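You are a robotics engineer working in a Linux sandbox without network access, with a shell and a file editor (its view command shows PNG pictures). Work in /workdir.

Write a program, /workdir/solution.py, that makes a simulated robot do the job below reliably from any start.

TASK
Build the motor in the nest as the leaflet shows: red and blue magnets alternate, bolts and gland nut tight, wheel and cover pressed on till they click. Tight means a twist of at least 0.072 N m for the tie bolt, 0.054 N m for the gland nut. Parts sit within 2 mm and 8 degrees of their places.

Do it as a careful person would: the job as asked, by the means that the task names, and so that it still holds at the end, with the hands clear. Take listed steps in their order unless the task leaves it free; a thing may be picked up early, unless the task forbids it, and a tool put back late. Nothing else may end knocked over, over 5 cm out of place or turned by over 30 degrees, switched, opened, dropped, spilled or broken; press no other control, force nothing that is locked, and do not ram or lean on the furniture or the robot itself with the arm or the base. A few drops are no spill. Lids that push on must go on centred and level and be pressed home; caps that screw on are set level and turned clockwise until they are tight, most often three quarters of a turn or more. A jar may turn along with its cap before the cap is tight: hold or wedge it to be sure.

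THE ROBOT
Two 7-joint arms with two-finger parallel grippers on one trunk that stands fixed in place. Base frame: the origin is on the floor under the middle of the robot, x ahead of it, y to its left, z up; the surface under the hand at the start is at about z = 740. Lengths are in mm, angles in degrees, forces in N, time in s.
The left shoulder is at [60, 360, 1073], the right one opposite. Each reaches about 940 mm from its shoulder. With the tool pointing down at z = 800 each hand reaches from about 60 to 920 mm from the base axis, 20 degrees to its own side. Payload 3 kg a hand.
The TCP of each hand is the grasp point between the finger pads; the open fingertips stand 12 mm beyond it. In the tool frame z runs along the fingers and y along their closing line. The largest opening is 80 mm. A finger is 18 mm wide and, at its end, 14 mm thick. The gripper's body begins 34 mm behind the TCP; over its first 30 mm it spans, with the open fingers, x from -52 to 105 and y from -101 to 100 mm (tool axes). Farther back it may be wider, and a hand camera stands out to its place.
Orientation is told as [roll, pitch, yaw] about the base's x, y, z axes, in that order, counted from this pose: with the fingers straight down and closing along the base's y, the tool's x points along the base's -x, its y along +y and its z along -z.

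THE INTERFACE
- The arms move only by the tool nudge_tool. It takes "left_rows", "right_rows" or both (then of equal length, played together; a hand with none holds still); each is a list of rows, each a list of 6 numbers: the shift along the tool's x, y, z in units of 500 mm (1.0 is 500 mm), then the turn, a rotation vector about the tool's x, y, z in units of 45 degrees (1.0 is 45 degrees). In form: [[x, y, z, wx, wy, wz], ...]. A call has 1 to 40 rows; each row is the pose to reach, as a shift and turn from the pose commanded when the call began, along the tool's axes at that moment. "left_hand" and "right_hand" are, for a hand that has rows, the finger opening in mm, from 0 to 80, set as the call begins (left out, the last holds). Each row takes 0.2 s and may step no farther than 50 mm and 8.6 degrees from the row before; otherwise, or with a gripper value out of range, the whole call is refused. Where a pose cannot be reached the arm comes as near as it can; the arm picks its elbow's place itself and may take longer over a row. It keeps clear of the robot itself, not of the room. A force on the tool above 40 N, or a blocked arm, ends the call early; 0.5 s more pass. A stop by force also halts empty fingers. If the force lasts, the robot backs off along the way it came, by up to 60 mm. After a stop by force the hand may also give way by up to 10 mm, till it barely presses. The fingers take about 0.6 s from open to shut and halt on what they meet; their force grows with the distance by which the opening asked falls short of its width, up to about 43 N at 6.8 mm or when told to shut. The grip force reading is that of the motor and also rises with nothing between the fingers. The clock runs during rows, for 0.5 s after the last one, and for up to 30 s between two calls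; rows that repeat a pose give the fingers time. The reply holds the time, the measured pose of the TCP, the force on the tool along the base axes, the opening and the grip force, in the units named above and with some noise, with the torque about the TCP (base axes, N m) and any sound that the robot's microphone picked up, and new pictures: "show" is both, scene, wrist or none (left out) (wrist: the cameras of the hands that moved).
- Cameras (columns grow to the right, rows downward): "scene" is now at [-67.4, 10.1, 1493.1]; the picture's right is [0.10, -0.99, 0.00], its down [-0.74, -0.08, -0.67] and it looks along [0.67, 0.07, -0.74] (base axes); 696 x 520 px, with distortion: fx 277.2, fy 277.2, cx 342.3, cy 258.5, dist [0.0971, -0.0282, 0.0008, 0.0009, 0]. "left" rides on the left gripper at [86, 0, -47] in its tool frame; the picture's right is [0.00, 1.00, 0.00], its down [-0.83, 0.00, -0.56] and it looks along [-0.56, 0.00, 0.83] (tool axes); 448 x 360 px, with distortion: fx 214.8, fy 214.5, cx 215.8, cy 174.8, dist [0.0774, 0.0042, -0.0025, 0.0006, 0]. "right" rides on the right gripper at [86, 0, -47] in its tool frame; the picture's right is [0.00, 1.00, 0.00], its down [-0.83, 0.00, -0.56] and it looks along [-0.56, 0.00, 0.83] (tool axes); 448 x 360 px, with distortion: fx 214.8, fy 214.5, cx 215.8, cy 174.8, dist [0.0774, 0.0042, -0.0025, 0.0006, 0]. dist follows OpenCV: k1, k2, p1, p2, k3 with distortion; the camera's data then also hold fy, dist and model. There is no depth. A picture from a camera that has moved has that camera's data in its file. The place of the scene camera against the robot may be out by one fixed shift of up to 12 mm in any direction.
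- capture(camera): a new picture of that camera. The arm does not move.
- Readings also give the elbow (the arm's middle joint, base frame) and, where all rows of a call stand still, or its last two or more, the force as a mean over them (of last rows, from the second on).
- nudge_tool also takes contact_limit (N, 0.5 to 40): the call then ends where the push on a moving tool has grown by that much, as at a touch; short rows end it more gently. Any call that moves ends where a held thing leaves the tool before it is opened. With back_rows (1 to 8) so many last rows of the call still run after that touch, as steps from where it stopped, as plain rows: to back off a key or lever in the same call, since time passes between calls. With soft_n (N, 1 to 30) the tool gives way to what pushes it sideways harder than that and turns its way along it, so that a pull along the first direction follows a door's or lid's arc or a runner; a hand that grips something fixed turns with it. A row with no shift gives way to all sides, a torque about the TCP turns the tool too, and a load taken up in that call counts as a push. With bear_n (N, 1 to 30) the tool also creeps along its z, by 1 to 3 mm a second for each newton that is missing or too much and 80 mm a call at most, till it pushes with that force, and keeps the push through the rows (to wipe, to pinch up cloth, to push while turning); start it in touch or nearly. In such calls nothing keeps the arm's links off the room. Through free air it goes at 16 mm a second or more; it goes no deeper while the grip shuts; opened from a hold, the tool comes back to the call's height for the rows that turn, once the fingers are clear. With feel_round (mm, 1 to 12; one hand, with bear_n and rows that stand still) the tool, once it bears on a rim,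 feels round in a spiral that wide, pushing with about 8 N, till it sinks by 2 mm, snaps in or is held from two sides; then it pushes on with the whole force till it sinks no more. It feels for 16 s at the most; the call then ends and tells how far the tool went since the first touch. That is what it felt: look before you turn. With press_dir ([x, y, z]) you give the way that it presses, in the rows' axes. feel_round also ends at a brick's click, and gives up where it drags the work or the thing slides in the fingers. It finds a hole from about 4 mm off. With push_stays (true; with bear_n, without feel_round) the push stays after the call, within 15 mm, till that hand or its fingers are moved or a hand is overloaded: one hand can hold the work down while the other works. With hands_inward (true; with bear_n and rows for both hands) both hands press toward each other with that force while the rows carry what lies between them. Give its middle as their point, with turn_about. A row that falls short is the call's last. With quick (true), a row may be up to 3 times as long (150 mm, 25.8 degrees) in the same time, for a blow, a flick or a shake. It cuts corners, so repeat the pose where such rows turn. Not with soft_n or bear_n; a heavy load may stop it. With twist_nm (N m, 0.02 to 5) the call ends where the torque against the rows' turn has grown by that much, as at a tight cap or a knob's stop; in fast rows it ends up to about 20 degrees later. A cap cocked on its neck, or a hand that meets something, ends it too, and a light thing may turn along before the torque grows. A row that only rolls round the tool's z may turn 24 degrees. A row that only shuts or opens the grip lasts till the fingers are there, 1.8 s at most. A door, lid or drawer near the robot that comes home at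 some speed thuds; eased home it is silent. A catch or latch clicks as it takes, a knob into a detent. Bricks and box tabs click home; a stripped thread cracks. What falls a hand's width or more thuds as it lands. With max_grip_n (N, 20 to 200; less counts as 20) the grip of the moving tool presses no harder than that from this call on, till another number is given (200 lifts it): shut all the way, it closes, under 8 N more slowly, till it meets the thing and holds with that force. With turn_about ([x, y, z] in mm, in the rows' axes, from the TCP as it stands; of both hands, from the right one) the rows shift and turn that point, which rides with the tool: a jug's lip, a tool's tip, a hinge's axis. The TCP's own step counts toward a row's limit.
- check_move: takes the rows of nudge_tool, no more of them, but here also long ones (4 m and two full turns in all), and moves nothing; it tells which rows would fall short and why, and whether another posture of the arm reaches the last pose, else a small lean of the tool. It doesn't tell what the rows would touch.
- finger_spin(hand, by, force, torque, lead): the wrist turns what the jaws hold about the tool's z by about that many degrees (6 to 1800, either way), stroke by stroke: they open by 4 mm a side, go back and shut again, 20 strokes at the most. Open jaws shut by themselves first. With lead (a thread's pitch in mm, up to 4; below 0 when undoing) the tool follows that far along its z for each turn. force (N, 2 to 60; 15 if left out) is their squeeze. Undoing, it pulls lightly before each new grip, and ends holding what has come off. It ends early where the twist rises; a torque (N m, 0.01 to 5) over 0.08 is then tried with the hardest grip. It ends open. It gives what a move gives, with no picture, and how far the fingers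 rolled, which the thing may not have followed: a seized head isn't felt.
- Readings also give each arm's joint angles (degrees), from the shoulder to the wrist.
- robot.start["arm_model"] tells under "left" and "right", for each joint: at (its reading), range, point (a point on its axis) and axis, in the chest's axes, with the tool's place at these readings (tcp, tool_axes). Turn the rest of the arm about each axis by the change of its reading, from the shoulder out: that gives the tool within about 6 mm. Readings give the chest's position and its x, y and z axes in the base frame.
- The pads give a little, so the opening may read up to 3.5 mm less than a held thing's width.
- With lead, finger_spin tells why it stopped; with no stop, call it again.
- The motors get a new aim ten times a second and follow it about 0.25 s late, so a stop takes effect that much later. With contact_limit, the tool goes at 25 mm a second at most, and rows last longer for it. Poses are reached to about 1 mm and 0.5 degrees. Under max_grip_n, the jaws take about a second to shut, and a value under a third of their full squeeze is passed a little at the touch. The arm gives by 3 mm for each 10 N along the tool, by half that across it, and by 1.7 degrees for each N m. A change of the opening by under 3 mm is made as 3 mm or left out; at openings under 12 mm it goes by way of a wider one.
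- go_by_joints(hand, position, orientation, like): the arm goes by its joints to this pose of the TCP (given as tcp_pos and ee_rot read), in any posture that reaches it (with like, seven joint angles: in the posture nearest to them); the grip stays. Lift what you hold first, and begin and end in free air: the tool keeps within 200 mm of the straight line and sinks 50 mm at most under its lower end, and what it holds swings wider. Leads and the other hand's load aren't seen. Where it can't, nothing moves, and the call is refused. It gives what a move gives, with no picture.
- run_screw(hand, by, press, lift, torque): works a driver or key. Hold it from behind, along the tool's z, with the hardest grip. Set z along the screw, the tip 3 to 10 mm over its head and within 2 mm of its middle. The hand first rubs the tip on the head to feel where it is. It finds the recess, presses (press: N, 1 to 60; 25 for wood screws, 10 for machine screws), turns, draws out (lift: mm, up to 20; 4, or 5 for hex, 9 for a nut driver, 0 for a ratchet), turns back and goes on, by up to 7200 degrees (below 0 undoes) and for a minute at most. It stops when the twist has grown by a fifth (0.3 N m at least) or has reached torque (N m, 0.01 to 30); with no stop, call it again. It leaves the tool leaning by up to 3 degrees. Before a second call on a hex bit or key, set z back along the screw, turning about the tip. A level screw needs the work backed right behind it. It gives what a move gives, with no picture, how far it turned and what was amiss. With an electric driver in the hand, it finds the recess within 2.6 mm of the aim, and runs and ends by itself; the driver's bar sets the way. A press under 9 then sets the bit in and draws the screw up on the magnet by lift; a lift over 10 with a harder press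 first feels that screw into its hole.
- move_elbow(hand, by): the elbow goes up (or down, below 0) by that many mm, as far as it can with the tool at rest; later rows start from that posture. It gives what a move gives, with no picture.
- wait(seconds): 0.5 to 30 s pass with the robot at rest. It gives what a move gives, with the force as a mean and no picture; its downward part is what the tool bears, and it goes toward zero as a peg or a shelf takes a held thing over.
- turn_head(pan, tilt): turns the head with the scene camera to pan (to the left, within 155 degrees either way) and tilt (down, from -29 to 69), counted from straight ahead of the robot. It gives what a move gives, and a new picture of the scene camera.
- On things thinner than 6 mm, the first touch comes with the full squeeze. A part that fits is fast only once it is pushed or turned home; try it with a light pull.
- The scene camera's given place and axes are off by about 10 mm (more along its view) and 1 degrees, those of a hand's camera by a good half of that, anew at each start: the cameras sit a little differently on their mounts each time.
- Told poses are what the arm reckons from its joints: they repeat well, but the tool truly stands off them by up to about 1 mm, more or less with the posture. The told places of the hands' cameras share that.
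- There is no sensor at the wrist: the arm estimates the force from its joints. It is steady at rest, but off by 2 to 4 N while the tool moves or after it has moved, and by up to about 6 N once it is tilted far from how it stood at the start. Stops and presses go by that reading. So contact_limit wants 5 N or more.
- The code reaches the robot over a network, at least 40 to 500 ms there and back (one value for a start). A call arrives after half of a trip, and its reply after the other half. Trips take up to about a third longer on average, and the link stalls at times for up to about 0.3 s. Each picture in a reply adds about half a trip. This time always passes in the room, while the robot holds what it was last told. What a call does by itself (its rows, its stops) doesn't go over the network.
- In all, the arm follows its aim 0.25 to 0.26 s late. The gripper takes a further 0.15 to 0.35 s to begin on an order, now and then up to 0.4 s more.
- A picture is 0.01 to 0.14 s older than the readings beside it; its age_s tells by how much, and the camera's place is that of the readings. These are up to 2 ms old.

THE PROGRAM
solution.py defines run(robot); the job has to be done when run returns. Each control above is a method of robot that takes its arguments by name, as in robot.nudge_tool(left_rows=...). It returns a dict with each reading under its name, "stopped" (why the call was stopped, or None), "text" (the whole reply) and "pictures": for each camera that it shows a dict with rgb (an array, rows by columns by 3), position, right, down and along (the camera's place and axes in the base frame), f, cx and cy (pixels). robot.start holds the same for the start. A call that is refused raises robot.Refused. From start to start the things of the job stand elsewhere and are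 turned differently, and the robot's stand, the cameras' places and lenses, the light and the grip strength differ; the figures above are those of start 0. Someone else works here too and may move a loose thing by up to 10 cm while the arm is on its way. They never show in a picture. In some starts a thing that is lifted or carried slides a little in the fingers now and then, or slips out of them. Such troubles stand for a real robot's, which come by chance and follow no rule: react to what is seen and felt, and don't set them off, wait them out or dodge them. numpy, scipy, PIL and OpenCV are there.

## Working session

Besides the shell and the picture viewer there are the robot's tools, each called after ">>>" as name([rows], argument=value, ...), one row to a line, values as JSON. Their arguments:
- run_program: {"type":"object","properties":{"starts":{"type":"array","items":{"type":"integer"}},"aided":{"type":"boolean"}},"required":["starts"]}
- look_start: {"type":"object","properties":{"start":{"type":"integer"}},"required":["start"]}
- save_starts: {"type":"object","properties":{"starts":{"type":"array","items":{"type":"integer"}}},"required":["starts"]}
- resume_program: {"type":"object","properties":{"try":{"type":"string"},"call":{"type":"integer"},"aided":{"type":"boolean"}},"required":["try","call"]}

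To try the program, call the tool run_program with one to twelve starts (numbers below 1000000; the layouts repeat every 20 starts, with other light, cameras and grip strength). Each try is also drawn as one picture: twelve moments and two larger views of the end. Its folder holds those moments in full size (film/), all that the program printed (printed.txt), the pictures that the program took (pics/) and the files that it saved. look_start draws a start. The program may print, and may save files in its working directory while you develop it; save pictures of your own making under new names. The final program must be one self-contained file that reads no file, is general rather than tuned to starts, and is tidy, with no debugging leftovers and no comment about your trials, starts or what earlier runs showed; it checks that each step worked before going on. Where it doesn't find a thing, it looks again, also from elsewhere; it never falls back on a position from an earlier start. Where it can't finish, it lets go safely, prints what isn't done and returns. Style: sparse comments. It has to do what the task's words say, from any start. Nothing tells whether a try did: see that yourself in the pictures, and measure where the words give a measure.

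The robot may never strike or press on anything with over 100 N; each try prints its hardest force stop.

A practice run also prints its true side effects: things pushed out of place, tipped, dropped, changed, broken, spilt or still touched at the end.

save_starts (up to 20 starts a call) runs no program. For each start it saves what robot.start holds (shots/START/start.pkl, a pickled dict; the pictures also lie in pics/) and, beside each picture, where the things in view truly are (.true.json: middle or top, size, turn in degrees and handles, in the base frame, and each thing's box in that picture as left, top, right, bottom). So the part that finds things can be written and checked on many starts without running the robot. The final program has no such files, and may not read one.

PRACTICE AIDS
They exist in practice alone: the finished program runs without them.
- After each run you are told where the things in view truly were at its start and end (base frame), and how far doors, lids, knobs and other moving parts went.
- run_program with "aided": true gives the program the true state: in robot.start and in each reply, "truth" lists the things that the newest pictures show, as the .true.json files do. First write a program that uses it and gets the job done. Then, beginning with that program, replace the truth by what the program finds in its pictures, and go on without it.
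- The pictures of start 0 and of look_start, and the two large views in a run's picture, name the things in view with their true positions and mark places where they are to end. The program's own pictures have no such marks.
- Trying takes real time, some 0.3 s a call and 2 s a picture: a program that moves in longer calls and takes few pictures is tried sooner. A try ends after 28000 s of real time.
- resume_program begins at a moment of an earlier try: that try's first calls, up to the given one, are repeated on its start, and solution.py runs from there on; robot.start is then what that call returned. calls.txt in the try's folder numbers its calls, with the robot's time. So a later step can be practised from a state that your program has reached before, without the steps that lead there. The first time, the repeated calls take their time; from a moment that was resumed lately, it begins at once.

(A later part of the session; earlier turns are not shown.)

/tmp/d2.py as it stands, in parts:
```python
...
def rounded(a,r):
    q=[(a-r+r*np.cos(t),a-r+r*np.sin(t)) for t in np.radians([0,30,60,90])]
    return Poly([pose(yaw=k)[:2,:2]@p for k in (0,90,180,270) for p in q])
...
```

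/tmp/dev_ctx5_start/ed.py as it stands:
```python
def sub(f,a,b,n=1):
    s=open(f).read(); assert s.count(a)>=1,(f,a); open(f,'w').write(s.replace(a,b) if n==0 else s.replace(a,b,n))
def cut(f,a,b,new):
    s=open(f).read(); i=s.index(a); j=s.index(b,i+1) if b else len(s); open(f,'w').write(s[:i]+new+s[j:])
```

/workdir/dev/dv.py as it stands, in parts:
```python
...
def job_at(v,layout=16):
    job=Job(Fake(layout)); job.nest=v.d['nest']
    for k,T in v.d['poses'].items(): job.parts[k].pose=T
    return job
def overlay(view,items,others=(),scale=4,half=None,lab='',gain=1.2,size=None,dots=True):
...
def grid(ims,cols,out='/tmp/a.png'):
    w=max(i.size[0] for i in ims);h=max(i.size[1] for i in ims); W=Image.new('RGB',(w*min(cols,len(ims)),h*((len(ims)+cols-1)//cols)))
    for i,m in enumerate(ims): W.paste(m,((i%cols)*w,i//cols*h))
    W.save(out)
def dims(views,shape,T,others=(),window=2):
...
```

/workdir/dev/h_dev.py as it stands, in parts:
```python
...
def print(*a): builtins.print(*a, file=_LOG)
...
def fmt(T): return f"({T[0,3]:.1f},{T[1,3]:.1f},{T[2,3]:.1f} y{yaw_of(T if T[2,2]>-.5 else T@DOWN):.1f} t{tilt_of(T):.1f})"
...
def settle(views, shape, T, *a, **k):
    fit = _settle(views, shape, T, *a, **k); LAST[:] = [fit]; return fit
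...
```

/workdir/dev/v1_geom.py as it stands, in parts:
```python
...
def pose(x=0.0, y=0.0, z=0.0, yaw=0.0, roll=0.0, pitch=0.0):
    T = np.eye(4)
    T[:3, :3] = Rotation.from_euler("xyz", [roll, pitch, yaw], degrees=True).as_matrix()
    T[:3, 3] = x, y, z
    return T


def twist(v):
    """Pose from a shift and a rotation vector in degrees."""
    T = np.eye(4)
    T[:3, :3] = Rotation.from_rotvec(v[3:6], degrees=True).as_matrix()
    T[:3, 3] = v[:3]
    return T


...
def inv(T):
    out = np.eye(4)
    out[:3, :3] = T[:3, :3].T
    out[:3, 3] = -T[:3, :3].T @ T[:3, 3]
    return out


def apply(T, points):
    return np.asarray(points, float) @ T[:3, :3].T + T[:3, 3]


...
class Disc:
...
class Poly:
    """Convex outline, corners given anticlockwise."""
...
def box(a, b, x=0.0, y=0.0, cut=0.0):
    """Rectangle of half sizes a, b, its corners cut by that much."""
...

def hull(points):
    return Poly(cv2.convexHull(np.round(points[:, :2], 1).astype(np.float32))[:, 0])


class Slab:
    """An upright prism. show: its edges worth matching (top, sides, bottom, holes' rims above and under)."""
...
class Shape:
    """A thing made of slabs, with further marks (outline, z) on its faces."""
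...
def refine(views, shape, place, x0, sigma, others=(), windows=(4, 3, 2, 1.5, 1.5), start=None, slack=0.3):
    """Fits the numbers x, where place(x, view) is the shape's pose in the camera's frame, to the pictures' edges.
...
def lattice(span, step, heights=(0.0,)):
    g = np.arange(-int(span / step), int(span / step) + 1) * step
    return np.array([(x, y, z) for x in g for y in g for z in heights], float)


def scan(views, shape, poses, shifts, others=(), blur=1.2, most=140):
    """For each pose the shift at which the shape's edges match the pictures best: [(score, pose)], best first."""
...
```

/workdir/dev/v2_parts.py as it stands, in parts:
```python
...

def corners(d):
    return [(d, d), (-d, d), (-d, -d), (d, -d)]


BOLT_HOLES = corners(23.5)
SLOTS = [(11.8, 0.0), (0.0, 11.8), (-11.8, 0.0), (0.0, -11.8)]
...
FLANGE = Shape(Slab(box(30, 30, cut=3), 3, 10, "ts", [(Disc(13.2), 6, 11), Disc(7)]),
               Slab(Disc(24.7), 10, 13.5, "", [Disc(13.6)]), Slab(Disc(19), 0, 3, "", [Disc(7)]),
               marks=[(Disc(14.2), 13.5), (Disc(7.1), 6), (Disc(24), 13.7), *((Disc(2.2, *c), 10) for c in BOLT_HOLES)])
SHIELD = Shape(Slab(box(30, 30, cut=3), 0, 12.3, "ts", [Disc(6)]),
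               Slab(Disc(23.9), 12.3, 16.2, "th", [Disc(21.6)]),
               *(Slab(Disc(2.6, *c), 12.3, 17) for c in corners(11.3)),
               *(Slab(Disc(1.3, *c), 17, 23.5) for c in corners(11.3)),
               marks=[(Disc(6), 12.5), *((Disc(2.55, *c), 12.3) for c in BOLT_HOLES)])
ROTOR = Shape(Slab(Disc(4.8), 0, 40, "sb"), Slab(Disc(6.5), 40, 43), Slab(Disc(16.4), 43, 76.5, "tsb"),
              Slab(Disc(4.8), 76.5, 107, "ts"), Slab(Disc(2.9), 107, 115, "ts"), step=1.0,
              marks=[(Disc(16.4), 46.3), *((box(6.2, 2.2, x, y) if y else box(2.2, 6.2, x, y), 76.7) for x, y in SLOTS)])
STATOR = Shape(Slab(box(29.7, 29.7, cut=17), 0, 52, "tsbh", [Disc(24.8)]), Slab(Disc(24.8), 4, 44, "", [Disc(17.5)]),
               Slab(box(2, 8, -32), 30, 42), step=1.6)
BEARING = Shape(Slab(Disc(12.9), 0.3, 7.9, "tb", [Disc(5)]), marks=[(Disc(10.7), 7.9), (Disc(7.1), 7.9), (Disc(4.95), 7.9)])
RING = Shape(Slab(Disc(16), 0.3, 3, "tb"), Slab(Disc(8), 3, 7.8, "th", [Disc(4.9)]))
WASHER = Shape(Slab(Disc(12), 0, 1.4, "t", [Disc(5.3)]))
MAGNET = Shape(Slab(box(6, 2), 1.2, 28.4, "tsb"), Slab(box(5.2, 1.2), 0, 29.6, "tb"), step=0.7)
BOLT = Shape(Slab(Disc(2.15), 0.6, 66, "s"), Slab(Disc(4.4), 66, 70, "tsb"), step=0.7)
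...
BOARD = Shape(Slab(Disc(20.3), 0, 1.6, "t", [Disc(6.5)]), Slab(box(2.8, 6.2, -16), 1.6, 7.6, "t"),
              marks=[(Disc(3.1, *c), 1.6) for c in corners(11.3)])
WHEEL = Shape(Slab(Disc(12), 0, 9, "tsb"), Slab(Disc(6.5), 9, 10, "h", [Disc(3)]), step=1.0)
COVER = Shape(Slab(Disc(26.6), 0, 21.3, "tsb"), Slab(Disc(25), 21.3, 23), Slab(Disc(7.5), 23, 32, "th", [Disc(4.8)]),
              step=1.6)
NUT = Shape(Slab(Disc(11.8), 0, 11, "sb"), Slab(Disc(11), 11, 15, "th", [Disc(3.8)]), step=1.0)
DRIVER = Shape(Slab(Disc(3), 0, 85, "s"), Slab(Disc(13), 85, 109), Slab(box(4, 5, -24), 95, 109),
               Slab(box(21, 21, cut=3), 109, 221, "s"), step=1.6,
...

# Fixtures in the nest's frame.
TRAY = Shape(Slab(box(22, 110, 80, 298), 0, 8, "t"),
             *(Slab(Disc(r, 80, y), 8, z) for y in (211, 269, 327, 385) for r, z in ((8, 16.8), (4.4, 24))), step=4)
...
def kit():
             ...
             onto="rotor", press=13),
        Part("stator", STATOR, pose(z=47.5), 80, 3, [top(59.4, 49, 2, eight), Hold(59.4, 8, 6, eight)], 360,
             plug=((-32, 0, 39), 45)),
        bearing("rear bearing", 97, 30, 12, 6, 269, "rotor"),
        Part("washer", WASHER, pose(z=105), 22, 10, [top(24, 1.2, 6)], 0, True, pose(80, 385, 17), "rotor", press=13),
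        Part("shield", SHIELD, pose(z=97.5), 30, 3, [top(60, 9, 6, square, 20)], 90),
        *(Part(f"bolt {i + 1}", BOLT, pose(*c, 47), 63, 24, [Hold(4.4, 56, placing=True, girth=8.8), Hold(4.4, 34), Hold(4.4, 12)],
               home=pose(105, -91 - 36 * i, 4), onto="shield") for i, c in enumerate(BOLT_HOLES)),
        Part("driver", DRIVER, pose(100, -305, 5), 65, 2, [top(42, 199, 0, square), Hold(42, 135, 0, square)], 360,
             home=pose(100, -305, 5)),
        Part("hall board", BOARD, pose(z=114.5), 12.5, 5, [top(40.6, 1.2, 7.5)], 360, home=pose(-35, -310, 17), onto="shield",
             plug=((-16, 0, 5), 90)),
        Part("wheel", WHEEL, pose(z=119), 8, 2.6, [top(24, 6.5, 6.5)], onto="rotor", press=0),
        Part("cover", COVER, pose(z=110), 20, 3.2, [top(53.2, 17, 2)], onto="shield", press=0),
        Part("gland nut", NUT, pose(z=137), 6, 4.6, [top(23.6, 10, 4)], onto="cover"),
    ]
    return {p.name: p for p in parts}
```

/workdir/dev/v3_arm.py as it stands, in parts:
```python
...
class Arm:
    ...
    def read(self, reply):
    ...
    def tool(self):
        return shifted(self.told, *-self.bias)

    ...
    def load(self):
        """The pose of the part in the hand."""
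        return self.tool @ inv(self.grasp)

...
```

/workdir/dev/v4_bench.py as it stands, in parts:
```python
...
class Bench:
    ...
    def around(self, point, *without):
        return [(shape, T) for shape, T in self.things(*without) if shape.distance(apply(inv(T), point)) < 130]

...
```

View /tmp/a.png

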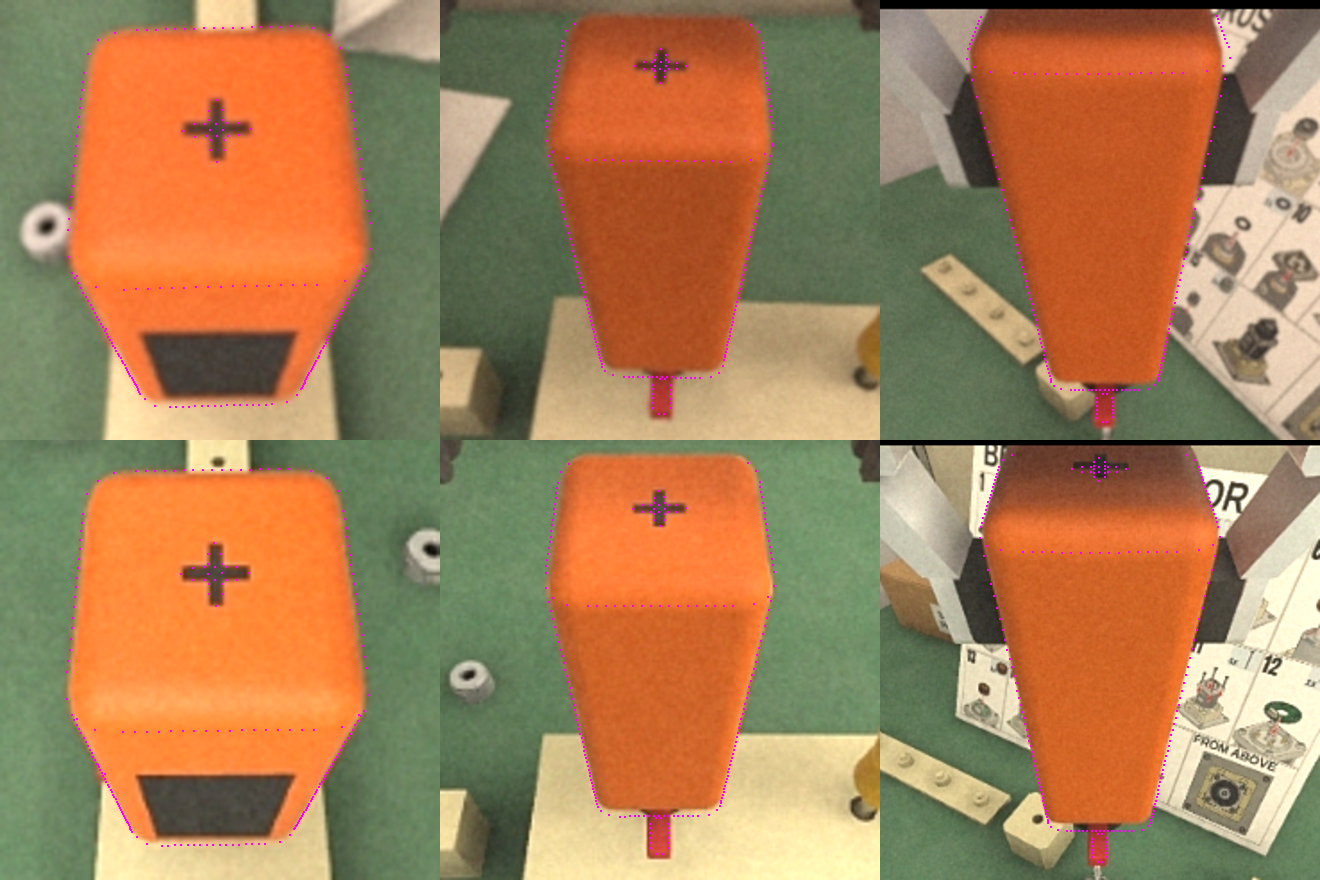

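```bash
cd /workdir/dev; cat > /tmp/d3.py <<'E'
exec(open('/tmp/d2.py').read().split('D=Shape')[0])
V=[(run,[load(run,a),load(run,b)],load(run,h)) for run,a,b,h in cases]
def mk(a,r,z0,z1,bx,bz,zc=221): return Shape(Slab(Disc(3),0,85),Slab(Disc(13),85,z0),Slab(box(6,3.3,-bx),bz-6,bz,"t"),Slab(rounded(a,r),z0,z1,"tsb"),Slab(box(17,17),z0,zc),step=1.6,marks=[(box(5,1),zc),(box(1,5),zc)])
def ev(D,show=False):
    S=[];H=[]
    for run,vs,v in V:
        home=vs[0].d['nest']@pose(100,-305,5)
        T=scan(vs,D,[home],lattice(3,1.0))[0][1]
        f=settle(vs,D,T,(1.5,1.5,.5,.6,.6,3),windows=(3,2,1.5,1.5)); S.append(f.score)
        G=v.d['grasp']
        g=refine([v],D,lambda x,_: inv(v.camera)@v.tool@twist(x)@inv(G),np.zeros(6),(0.25,0.3,1.0,0.7,1.2,0.5),(),(3,2,1.5,1.5),slack=.15); H.append(g.score)
        if show: print(run,round(f.score,2),fmt(inv(home)@f.pose),'hand',round(g.score,2),g.x,'tip',apply(twist(g.x),(0,0,199))[:2])
    return np.mean(S),np.mean(H)
if __name__=='__main__':
  for z0 in (115,117,119,121):
    for a,r in ((21,6),(21,7.5),(20.5,6)):
        print(z0,a,r,np.round(ev(mk(a,r,z0,216.5,25.7,106)),3))
E
OMP_NUM_THREADS=1 python3 /tmp/d3.py
```

```text
115 21 6 [0.71 0.67]
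115 21 7.5 [0.7  0.64]
115 20.5 6 [0.73 0.67]
117 21 6 [0.74 0.7 ]
117 21 7.5 [0.71 0.69]
117 20.5 6 [0.74 0.67]
119 21 6 [0.74 0.69]
119 21 7.5 [0.71 0.69]
119 20.5 6 [0.73 0.65]
121 21 6 [0.72 0.65]
121 21 7.5 [0.7  0.66]
121 20.5 6 [0.71 0.59]
```

```bash
cd /workdir/dev; cat > /tmp/d4.py <<'E'
__name__='x'
exec(open('/tmp/d3.py').read())
for p in ((20.8,6,118,216.5,25.7,106),(20.8,5,118,216.5,25.7,106),(20.8,6,118,217.5,25.7,106),(20.8,6,118,215.5,25.7,106),(20.8,6,118,216.5,25.7,108),(20.8,6,118,216.5,24.7,108),(20.8,6,118,216.5,24.7,106),(20.8,6,118,216.5,26.7,104)):
    print(p,np.round(ev(mk(*p)),3))
ev(mk(20.8,5.5,118,216.5,25.7,106),True)
E
OMP_NUM_THREADS=1 python3 /tmp/d4.py
```

```text
(20.8, 6, 118, 216.5, 25.7, 106) [0.74 0.7 ]
(20.8, 5, 118, 216.5, 25.7, 106) [0.74 0.69]
(20.8, 6, 118, 217.5, 25.7, 106) [0.75 0.69]
(20.8, 6, 118, 215.5, 25.7, 106) [0.72 0.63]
(20.8, 6, 118, 216.5, 25.7, 108) [0.74 0.7 ]
(20.8, 6, 118, 216.5, 24.7, 108) [0.74 0.71]
(20.8, 6, 118, 216.5, 24.7, 106) [0.74 0.7 ]
(20.8, 6, 118, 216.5, 26.7, 104) [0.73 0.7 ]
029_start260 0.69 (-0.1,-1.5,0.5 y0.7 t0.6) hand 0.63 [ 0.01  0.21  0.16  0.43 -0.04  0.17] tip [-0.14 -1.29]
029_start261 0.77 (-0.3,-2.0,0.4 y0.4 t0.5) hand 0.74 [ 0.08 -0.07 -0.63 -0.49 -0.22  0.1 ] tip [-0.69  1.64]
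029_start262 0.78 (-0.7,-1.8,0.2 y0.5 t0.4) hand 0.71 [-0.   -0.08 -0.2   0.21 -0.11 -0.18] tip [-0.38 -0.81]
029_start263 0.78 (-0.4,-1.8,0.1 y0.4 t0.4) hand 0.74 [ 0.12  0.06 -0.37  0.05  0.06  0.5 ] tip [ 0.34 -0.11]
029_start266 0.72 (-0.7,-1.3,0.7 y0.4 t0.4) hand 0.64 [-0.02 -0.06  0.53 -0.15 -0.06  0.28] tip [-0.23  0.45]
029_start267 0.77 (0.4,-1.7,0.3 y0.7 t0.4) hand 0.72 [-0.07  0.16  0.04  0.3  -0.18 -0.13] tip [-0.7  -0.86]
029_start268 0.68 (-0.5,-1.8,-0.1 y0.5 t0.4) hand 0.65 [ 0.05  0.07 -0.13  0.11 -0.05  0.22] tip [-0.13 -0.33]
029_start271 0.75 (1.4,-0.7,-0.0 y0.9 t0.3) hand 0.66 [ 0.15  0.21 -0.49  0.18  0.22  0.  ] tip [ 0.9  -0.43]
029_start36 0.77 (-0.3,-2.0,0.6 y0.5 t0.4) hand 0.74 [ 0.04  0.14 -0.29  0.05 -0.17  0.14] tip [-0.56 -0.03]
```

```bash
cd /workdir/dev; python3 - <<'E'
from ed import *
sub('v1_geom.py','''def hull(points):''','''def rounded(a, r):
    """Square of half size a with corners of that radius."""
    angles = np.radians([quarter + t for quarter in range(0, 360, 90) for t in (0, 30, 60, 90)])
    return Poly((a - r) * np.repeat(corners(1), 4, 0) + r * np.c_[np.cos(angles), np.sin(angles)])


def corners(d):
    return [(d, d), (-d, d), (-d, -d), (d, -d)]


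def hull(points):''')
sub('v2_parts.py','''def corners(d):
    return [(d, d), (-d, d), (-d, -d), (d, -d)]


''','')
cut('v2_parts.py','DRIVER = Shape','\n# Fixtures','''DRIVER = Shape(Slab(Disc(3), 0, 85), Slab(Disc(13), 85, 118), Slab(box(6, 3.3, -24.7), 102, 108, "t"),
               Slab(rounded(20.8, 6), 118, 217, "tsb"), Slab(box(17, 17), 113, 221), step=1.6,
               marks=[(box(5, 1), 221), (box(1, 5), 221)])
''')
sub('v2_parts.py','pose(100, -305, 5)','pose(100, -306, 5)',0)
E
cat > /tmp/d5.py <<'E'
exec(open('/workdir/dev/dv.py').read())
import re,sys
def firsts(pat,runs='02[89]'):
  for f in sorted(glob.glob(f'/workdir/runs/{runs}*/log.txt')):
    run=f.split('/')[3]; t=open(f).read()
    for blk in t.split('\n== ')[1:]:
        if re.match(pat,blk) and 'in hand' in blk:
            h=int(re.findall(r'in hand v(\d+)',blk)[0]); yield run,load(run,h),blk
def infit(v,D,G=None):
    G=v.d['grasp'] if G is None else G
    return refine([v],D,lambda x,_: inv(v.camera)@v.tool@twist(x)@inv(G),np.zeros(6),(0.25,0.3,1.0,0.7,1.2,0.5),job_at(v).around(v.tool[:3,3]),(3,2,1.5,1.5),slack=.15)
if __name__=='__main__':
  C=list(firsts('fit rotor'))
  ims=[overlay(v,[(ROTOR,v.tool@inv(v.d['grasp']))],size=660) for _,v,_ in C[12:16]]
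  grid(ims,2)
  for _,v,_ in C[12:16]: dims([v],ROTOR,v.tool@inv(v.d['grasp'])); print()
E
python3 /tmp/d5.py
```

```text
   curve 0 r~16.4 z~46.3 n=50 dr=-0.15 dz=-1.54 w=0.94 fit=0.61
   curve 2 r~12.6 z~76.7 n=17 dr=+0.03 dz=-0.03 w=0.96 fit=0.93
   curve 3 r~12.3 z~76.7 n=24 dr=+0.04 dz=+0.18 w=0.95 fit=0.80
   curve 5 r~4.8 z~0.0 n=16 dr=-0.22 dz=+0.72 w=0.97 fit=0.79
   curve 6 r~16.4 z~76.5 n=43 dr=+0.26 dz=+0.13 w=0.64 fit=0.43
   curve 7 r~16.4 z~43.0 n=50 dr=-0.49 dz=+1.10 w=0.94 fit=0.70
   curve 8 r~4.8 z~107.0 n=22 dr=+0.04 dz=-0.14 w=0.84 fit=0.34
   curve 9 r~2.9 z~115.0 n=16 dr=-0.23 dz=-0.16 w=0.61 fit=0.23
   curve 10 r~4.8 z~11.5 n=30 dr=-0.02 dz=-0.00 w=0.94 fit=0.60
   curve 11 r~16.4 z~59.8 n=44 dr=-0.11 dz=-0.00 w=0.88 fit=0.53
   curve 12 r~4.8 z~103.0 n=10 dr=-0.27 dz=-0.00 w=0.96 fit=0.34
   curve 13 r~2.9 z~111.0 n=10 dr=-0.14 dz=-0.00 w=0.94 fit=0.28

   curve 0 r~16.4 z~46.3 n=49 dr=+0.15 dz=-0.99 w=0.88 fit=0.51
   curve 2 r~12.6 z~76.7 n=14 dr=+0.06 dz=-0.01 w=0.90 fit=0.87
   curve 3 r~12.3 z~76.7 n=24 dr=+0.05 dz=+0.35 w=0.88 fit=0.70
   curve 5 r~4.8 z~0.0 n=17 dr=-0.37 dz=+0.46 w=0.93 fit=0.57
   curve 6 r~16.4 z~76.5 n=41 dr=+0.01 dz=-0.01 w=0.84 fit=0.48
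   curve 7 r~16.4 z~43.0 n=49 dr=-0.33 dz=+1.35 w=0.88 fit=0.56
   curve 8 r~4.8 z~107.0 n=23 dr=-0.45 dz=-0.24 w=0.56 fit=0.36
   curve 9 r~2.9 z~115.0 n=16 dr=+0.09 dz=+0.01 w=0.27 fit=0.06
   curve 10 r~4.8 z~10.0 n=26 dr=-0.26 dz=+0.00 w=0.84 fit=0.27
   curve 11 r~16.4 z~59.4 n=43 dr=+0.04 dz=+0.00 w=0.74 fit=0.32
   curve 12 r~4.8 z~103.0 n=10 dr=+0.34 dz=-0.00 w=0.87 fit=0.45
   curve 13 r~2.9 z~111.0 n=10 dr=-0.37 dz=+0.00 w=0.84 fit=0.34

   curve 0 r~16.4 z~46.3 n=50 dr=-0.15 dz=-1.55 w=0.93 fit=0.60
   curve 2 r~12.6 z~76.7 n=14 dr=+0.05 dz=+0.09 w=0.91 fit=0.88
   curve 3 r~12.3 z~76.7 n=24 dr=+0.06 dz=+0.23 w=0.91 fit=0.76
   curve 5 r~4.8 z~0.0 n=16 dr=-0.08 dz=+0.64 w=0.97 fit=0.88
   curve 6 r~16.4 z~76.5 n=40 dr=+0.30 dz=+0.28 w=0.77 fit=0.59
   curve 7 r~16.4 z~43.0 n=50 dr=-0.53 dz=+0.94 w=0.93 fit=0.69
   curve 8 r~4.8 z~107.0 n=22 dr=+0.03 dz=+0.03 w=0.77 fit=0.30
   curve 9 r~2.9 z~115.0 n=16 dr=-0.14 dz=-0.09 w=0.81 fit=0.38
   curve 10 r~4.8 z~10.8 n=28 dr=-0.17 dz=-0.00 w=0.92 fit=0.60
   curve 11 r~16.4 z~59.0 n=42 dr=-0.01 dz=-0.00 w=0.83 fit=0.44
   curve 12 r~4.8 z~103.0 n=10 dr=+0.09 dz=-0.00 w=0.96 fit=0.52
   curve 13 r~2.9 z~111.0 n=10 dr=+0.02 dz=-0.00 w=0.84 fit=0.41

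   curve 0 r~16.4 z~46.3 n=49 dr=-0.20 dz=-1.25 w=0.91 fit=0.54
   curve 2 r~12.6 z~76.7 n=19 dr=-0.04 dz=+0.14 w=0.94 fit=0.90
   curve 3 r~12.3 z~76.7 n=24 dr=-0.02 dz=+0.52 w=0.94 fit=0.77
   curve 5 r~4.8 z~0.0 n=16 dr=-0.14 dz=+0.94 w=0.95 fit=0.63
   curve 6 r~16.4 z~76.5 n=45 dr=+0.27 dz=+0.37 w=0.57 fit=0.28
   curve 7 r~16.4 z~43.0 n=49 dr=-0.63 dz=+1.06 w=0.61 fit=0.35
   curve 8 r~4.8 z~107.0 n=22 dr=-0.38 dz=-0.25 w=0.62 fit=0.35
   curve 10 r~4.8 z~11.5 n=30 dr=-0.25 dz=+0.00 w=0.88 fit=0.44
   curve 11 r~16.4 z~59.8 n=44 dr=+0.00 dz=-0.00 w=0.80 fit=0.42
   curve 12 r~4.8 z~103.8 n=8 dr=+0.23 dz=-0.00 w=0.92 fit=0.46
   curve 13 r~2.9 z~109.5 n=6 dr=-0.17 dz=-0.00 w=0.97 fit=0.43
```

View /tmp/a.png

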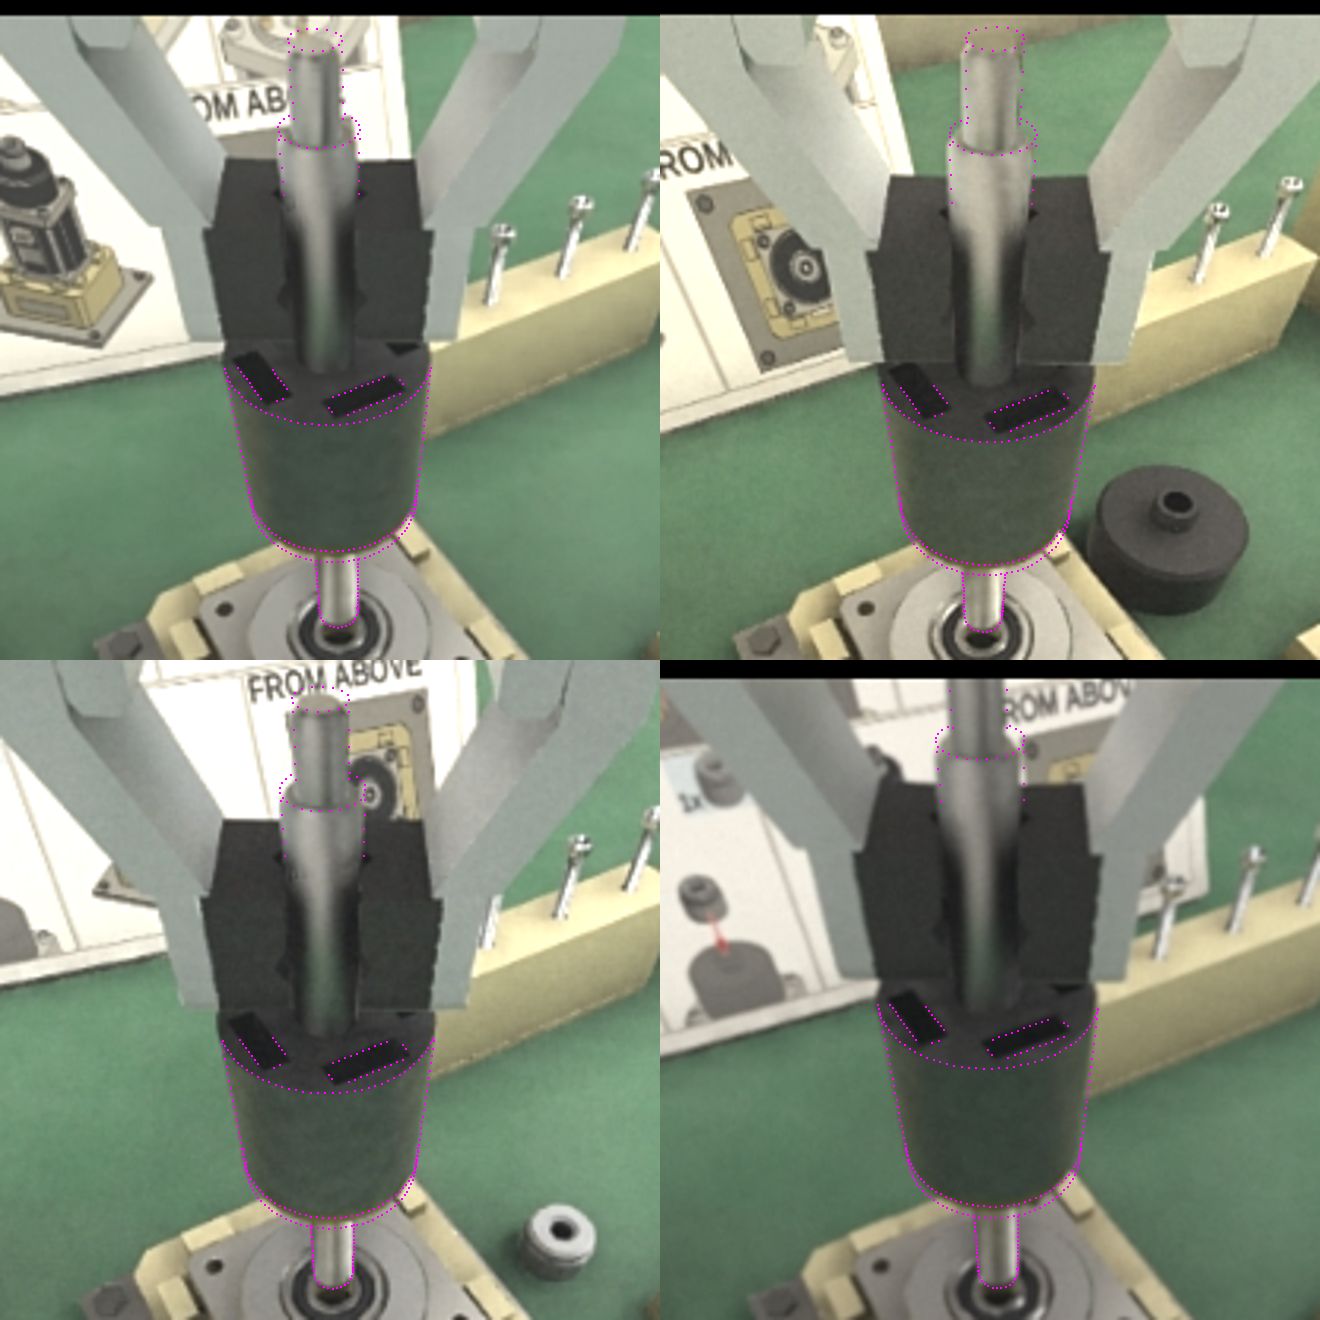

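```bash
cd /workdir/dev; cat > /tmp/d6.py <<'E'
__name__='x'
exec(open('/tmp/d5.py').read())
C=list(firsts('fit rotor'))
P=[[load(run,int(n)) for n in re.findall(r'confirm v(\d+)',blk)[:2]] for run,v,blk in C]
def mk(tip,zb,mark=None,top=115): return Shape(Slab(Disc(4.8), tip, 40, "sb"), Slab(Disc(3.5),0,tip), Slab(Disc(6.5), 40, zb), Slab(Disc(16.4), zb, 76.5, "tsb"),
              Slab(Disc(4.8), 76.5, 107, "ts"), Slab(Disc(2.9), 107, top, "ts"), step=1.0,
              marks=[*([(Disc(16.4), mark)] if mark else []), *((box(6.2, 2.2, x, y) if y else box(2.2, 6.2, x, y), 76.7) for x, y in SLOTS)])
for nm,D in (('old',ROTOR),*((p,mk(*p)) for p in ((1.2,44.7),(1.6,44.7),(1.6,45.3),(1.6,45.3,None,114.5),(1.6,44,47),(2,45.3)))):
    F=[infit(v,D) for _,v,_ in C]; X=np.array([f.x for f in F])
    S=[settle(vs,D,vs[1].d['poses']['rotor'],(1.5,1.5,.5,.6,.6,3),windows=(3,2,1.5,1.5)) for vs in P]
    print(nm,'score',round(np.mean([f.score for f in F]),3),'mean',X.mean(0),'sd',X.std(0),'| table',round(np.mean([s.score for s in S]),3),'z',round(np.mean([s.pose[2,3]-740 for s in S]),2))
for pat,D in (('fit bolt',BOLT),('fit magnet',MAGNET),('fit washer',WASHER),('fit front',BEARING),('fit rear',BEARING),('fit balance',RING),('fit stator',STATOR),('fit shield',SHIELD),('fit flange',FLANGE),('fit hall',BOARD),('click_on wheel',WHEEL),('click_on cover',COVER),('screw_on',NUT)):
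    F=[infit(v,D) for _,v,_ in firsts(pat,'029')]; X=np.array([f.x for f in F])
    print(pat,len(F),'score',round(np.mean([f.score for f in F]),2),round(min([f.score for f in F]),2),'mean',X.mean(0),'sd',X.std(0))
E
OMP_NUM_THREADS=1 python3 /tmp/d6.py
```

```text
old score 0.6 mean [-0.02  0.23 -0.04  0.03 -0.92  0.01] sd [0.04 0.16 0.2  0.12 0.42 0.02] | table 0.659 z 0.83
(1.2, 44.7) score 0.687 mean [-0.07  0.24  0.01  0.04 -0.22  0.  ] sd [0.04 0.16 0.2  0.09 0.22 0.02] | table 0.673 z 0.82
(1.6, 44.7) score 0.684 mean [-0.07  0.24  0.    0.04 -0.19  0.  ] sd [0.03 0.16 0.2  0.09 0.24 0.02] | table 0.673 z 0.82
(1.6, 45.3) score 0.679 mean [-0.06  0.23  0.02  0.04  0.09  0.  ] sd [0.04 0.16 0.18 0.09 0.19 0.02] | table 0.674 z 0.8
(1.6, 45.3, None, 114.5) score 0.681 mean [-0.05  0.23 -0.01  0.04  0.11  0.  ] sd [0.04 0.17 0.2  0.09 0.16 0.02] | table 0.678 z 0.78
(1.6, 44, 47) score 0.62 mean [-0.03  0.23 -0.03  0.03 -0.72  0.01] sd [0.03 0.16 0.2  0.11 0.3  0.02] | table 0.666 z 0.82
(2, 45.3) score 0.678 mean [-0.07  0.23  0.02  0.04  0.18  0.  ] sd [0.04 0.16 0.19 0.09 0.21 0.02] | table 0.674 z 0.8
fit bolt 38 score 0.6 0.41 mean [ 0.    0.06  0.16 -0.1   0.11  0.  ] sd [0.01 0.13 0.22 0.31 0.31 0.  ]
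fit magnet 47 score 0.71 0.35 mean [ 0.01 -0.03  0.08  0.02  0.16  0.01] sd [0.02 0.11 0.32 0.26 0.45 0.02]
fit washer 11 score 0.75 0.56 mean [ 0.05  0.02  0.33 -0.04 -1.35  0.  ] sd [0.02 0.1  0.24 0.13 0.46 0.  ]
fit front 12 score 0.69 0.64 mean [-0.06  0.21 -0.2  -0.11 -0.4   0.  ] sd [0.01 0.15 0.21 0.08 0.33 0.  ]
fit rear 11 score 0.63 0.56 mean [-0.04  0.23 -0.09  0.08  0.37  0.  ] sd [0.02 0.2  0.15 0.13 0.46 0.  ]
fit balance 11 score 0.66 0.57 mean [-0.02  0.23 -0.21  0.03 -0.29 -0.  ] sd [0.04 0.14 0.22 0.28 0.29 0.  ]
fit stator 11 score 0.73 0.66 mean [-0.22  0.18  0.14  0.11 -0.09  0.02] sd [0.15 0.15 0.55 0.18 0.25 0.05]
fit shield 11 score 0.61 0.55 mean [-0.02  0.25  0.04  0.07 -0.16 -0.08] sd [0.09 0.2  0.26 0.26 0.18 0.2 ]
fit flange 12 score 0.64 0.41 mean [-0.12  0.21  0.23  0.1   0.22 -0.09] sd [0.13 0.19 0.38 0.29 0.51 0.19]
fit hall 6 score 0.52 0.28 mean [-0.02 -0.03  0.08  0.05 -0.16 -0.01] sd [0.03 0.12 0.39 0.22 0.25 0.05]
click_on wheel 3 score 0.69 0.58 mean [-0.02 -0.01 -0.21 -0.01  0.43 -0.  ] sd [0.03 0.02 0.45 0.14 0.69 0.  ]
click_on cover 3 score 0.46 0.42 mean [ 0.01 -0.05 -0.06  0.14  0.12 -0.  ] sd [0.04 0.12 0.16 0.11 0.49 0.  ]
screw_on 3 score 0.76 0.73 mean [-0.04 -0.07 -0.36 -0.03 -0.3   0.  ] sd [0.02 0.04 0.15 0.01 0.18 0.  ]
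```

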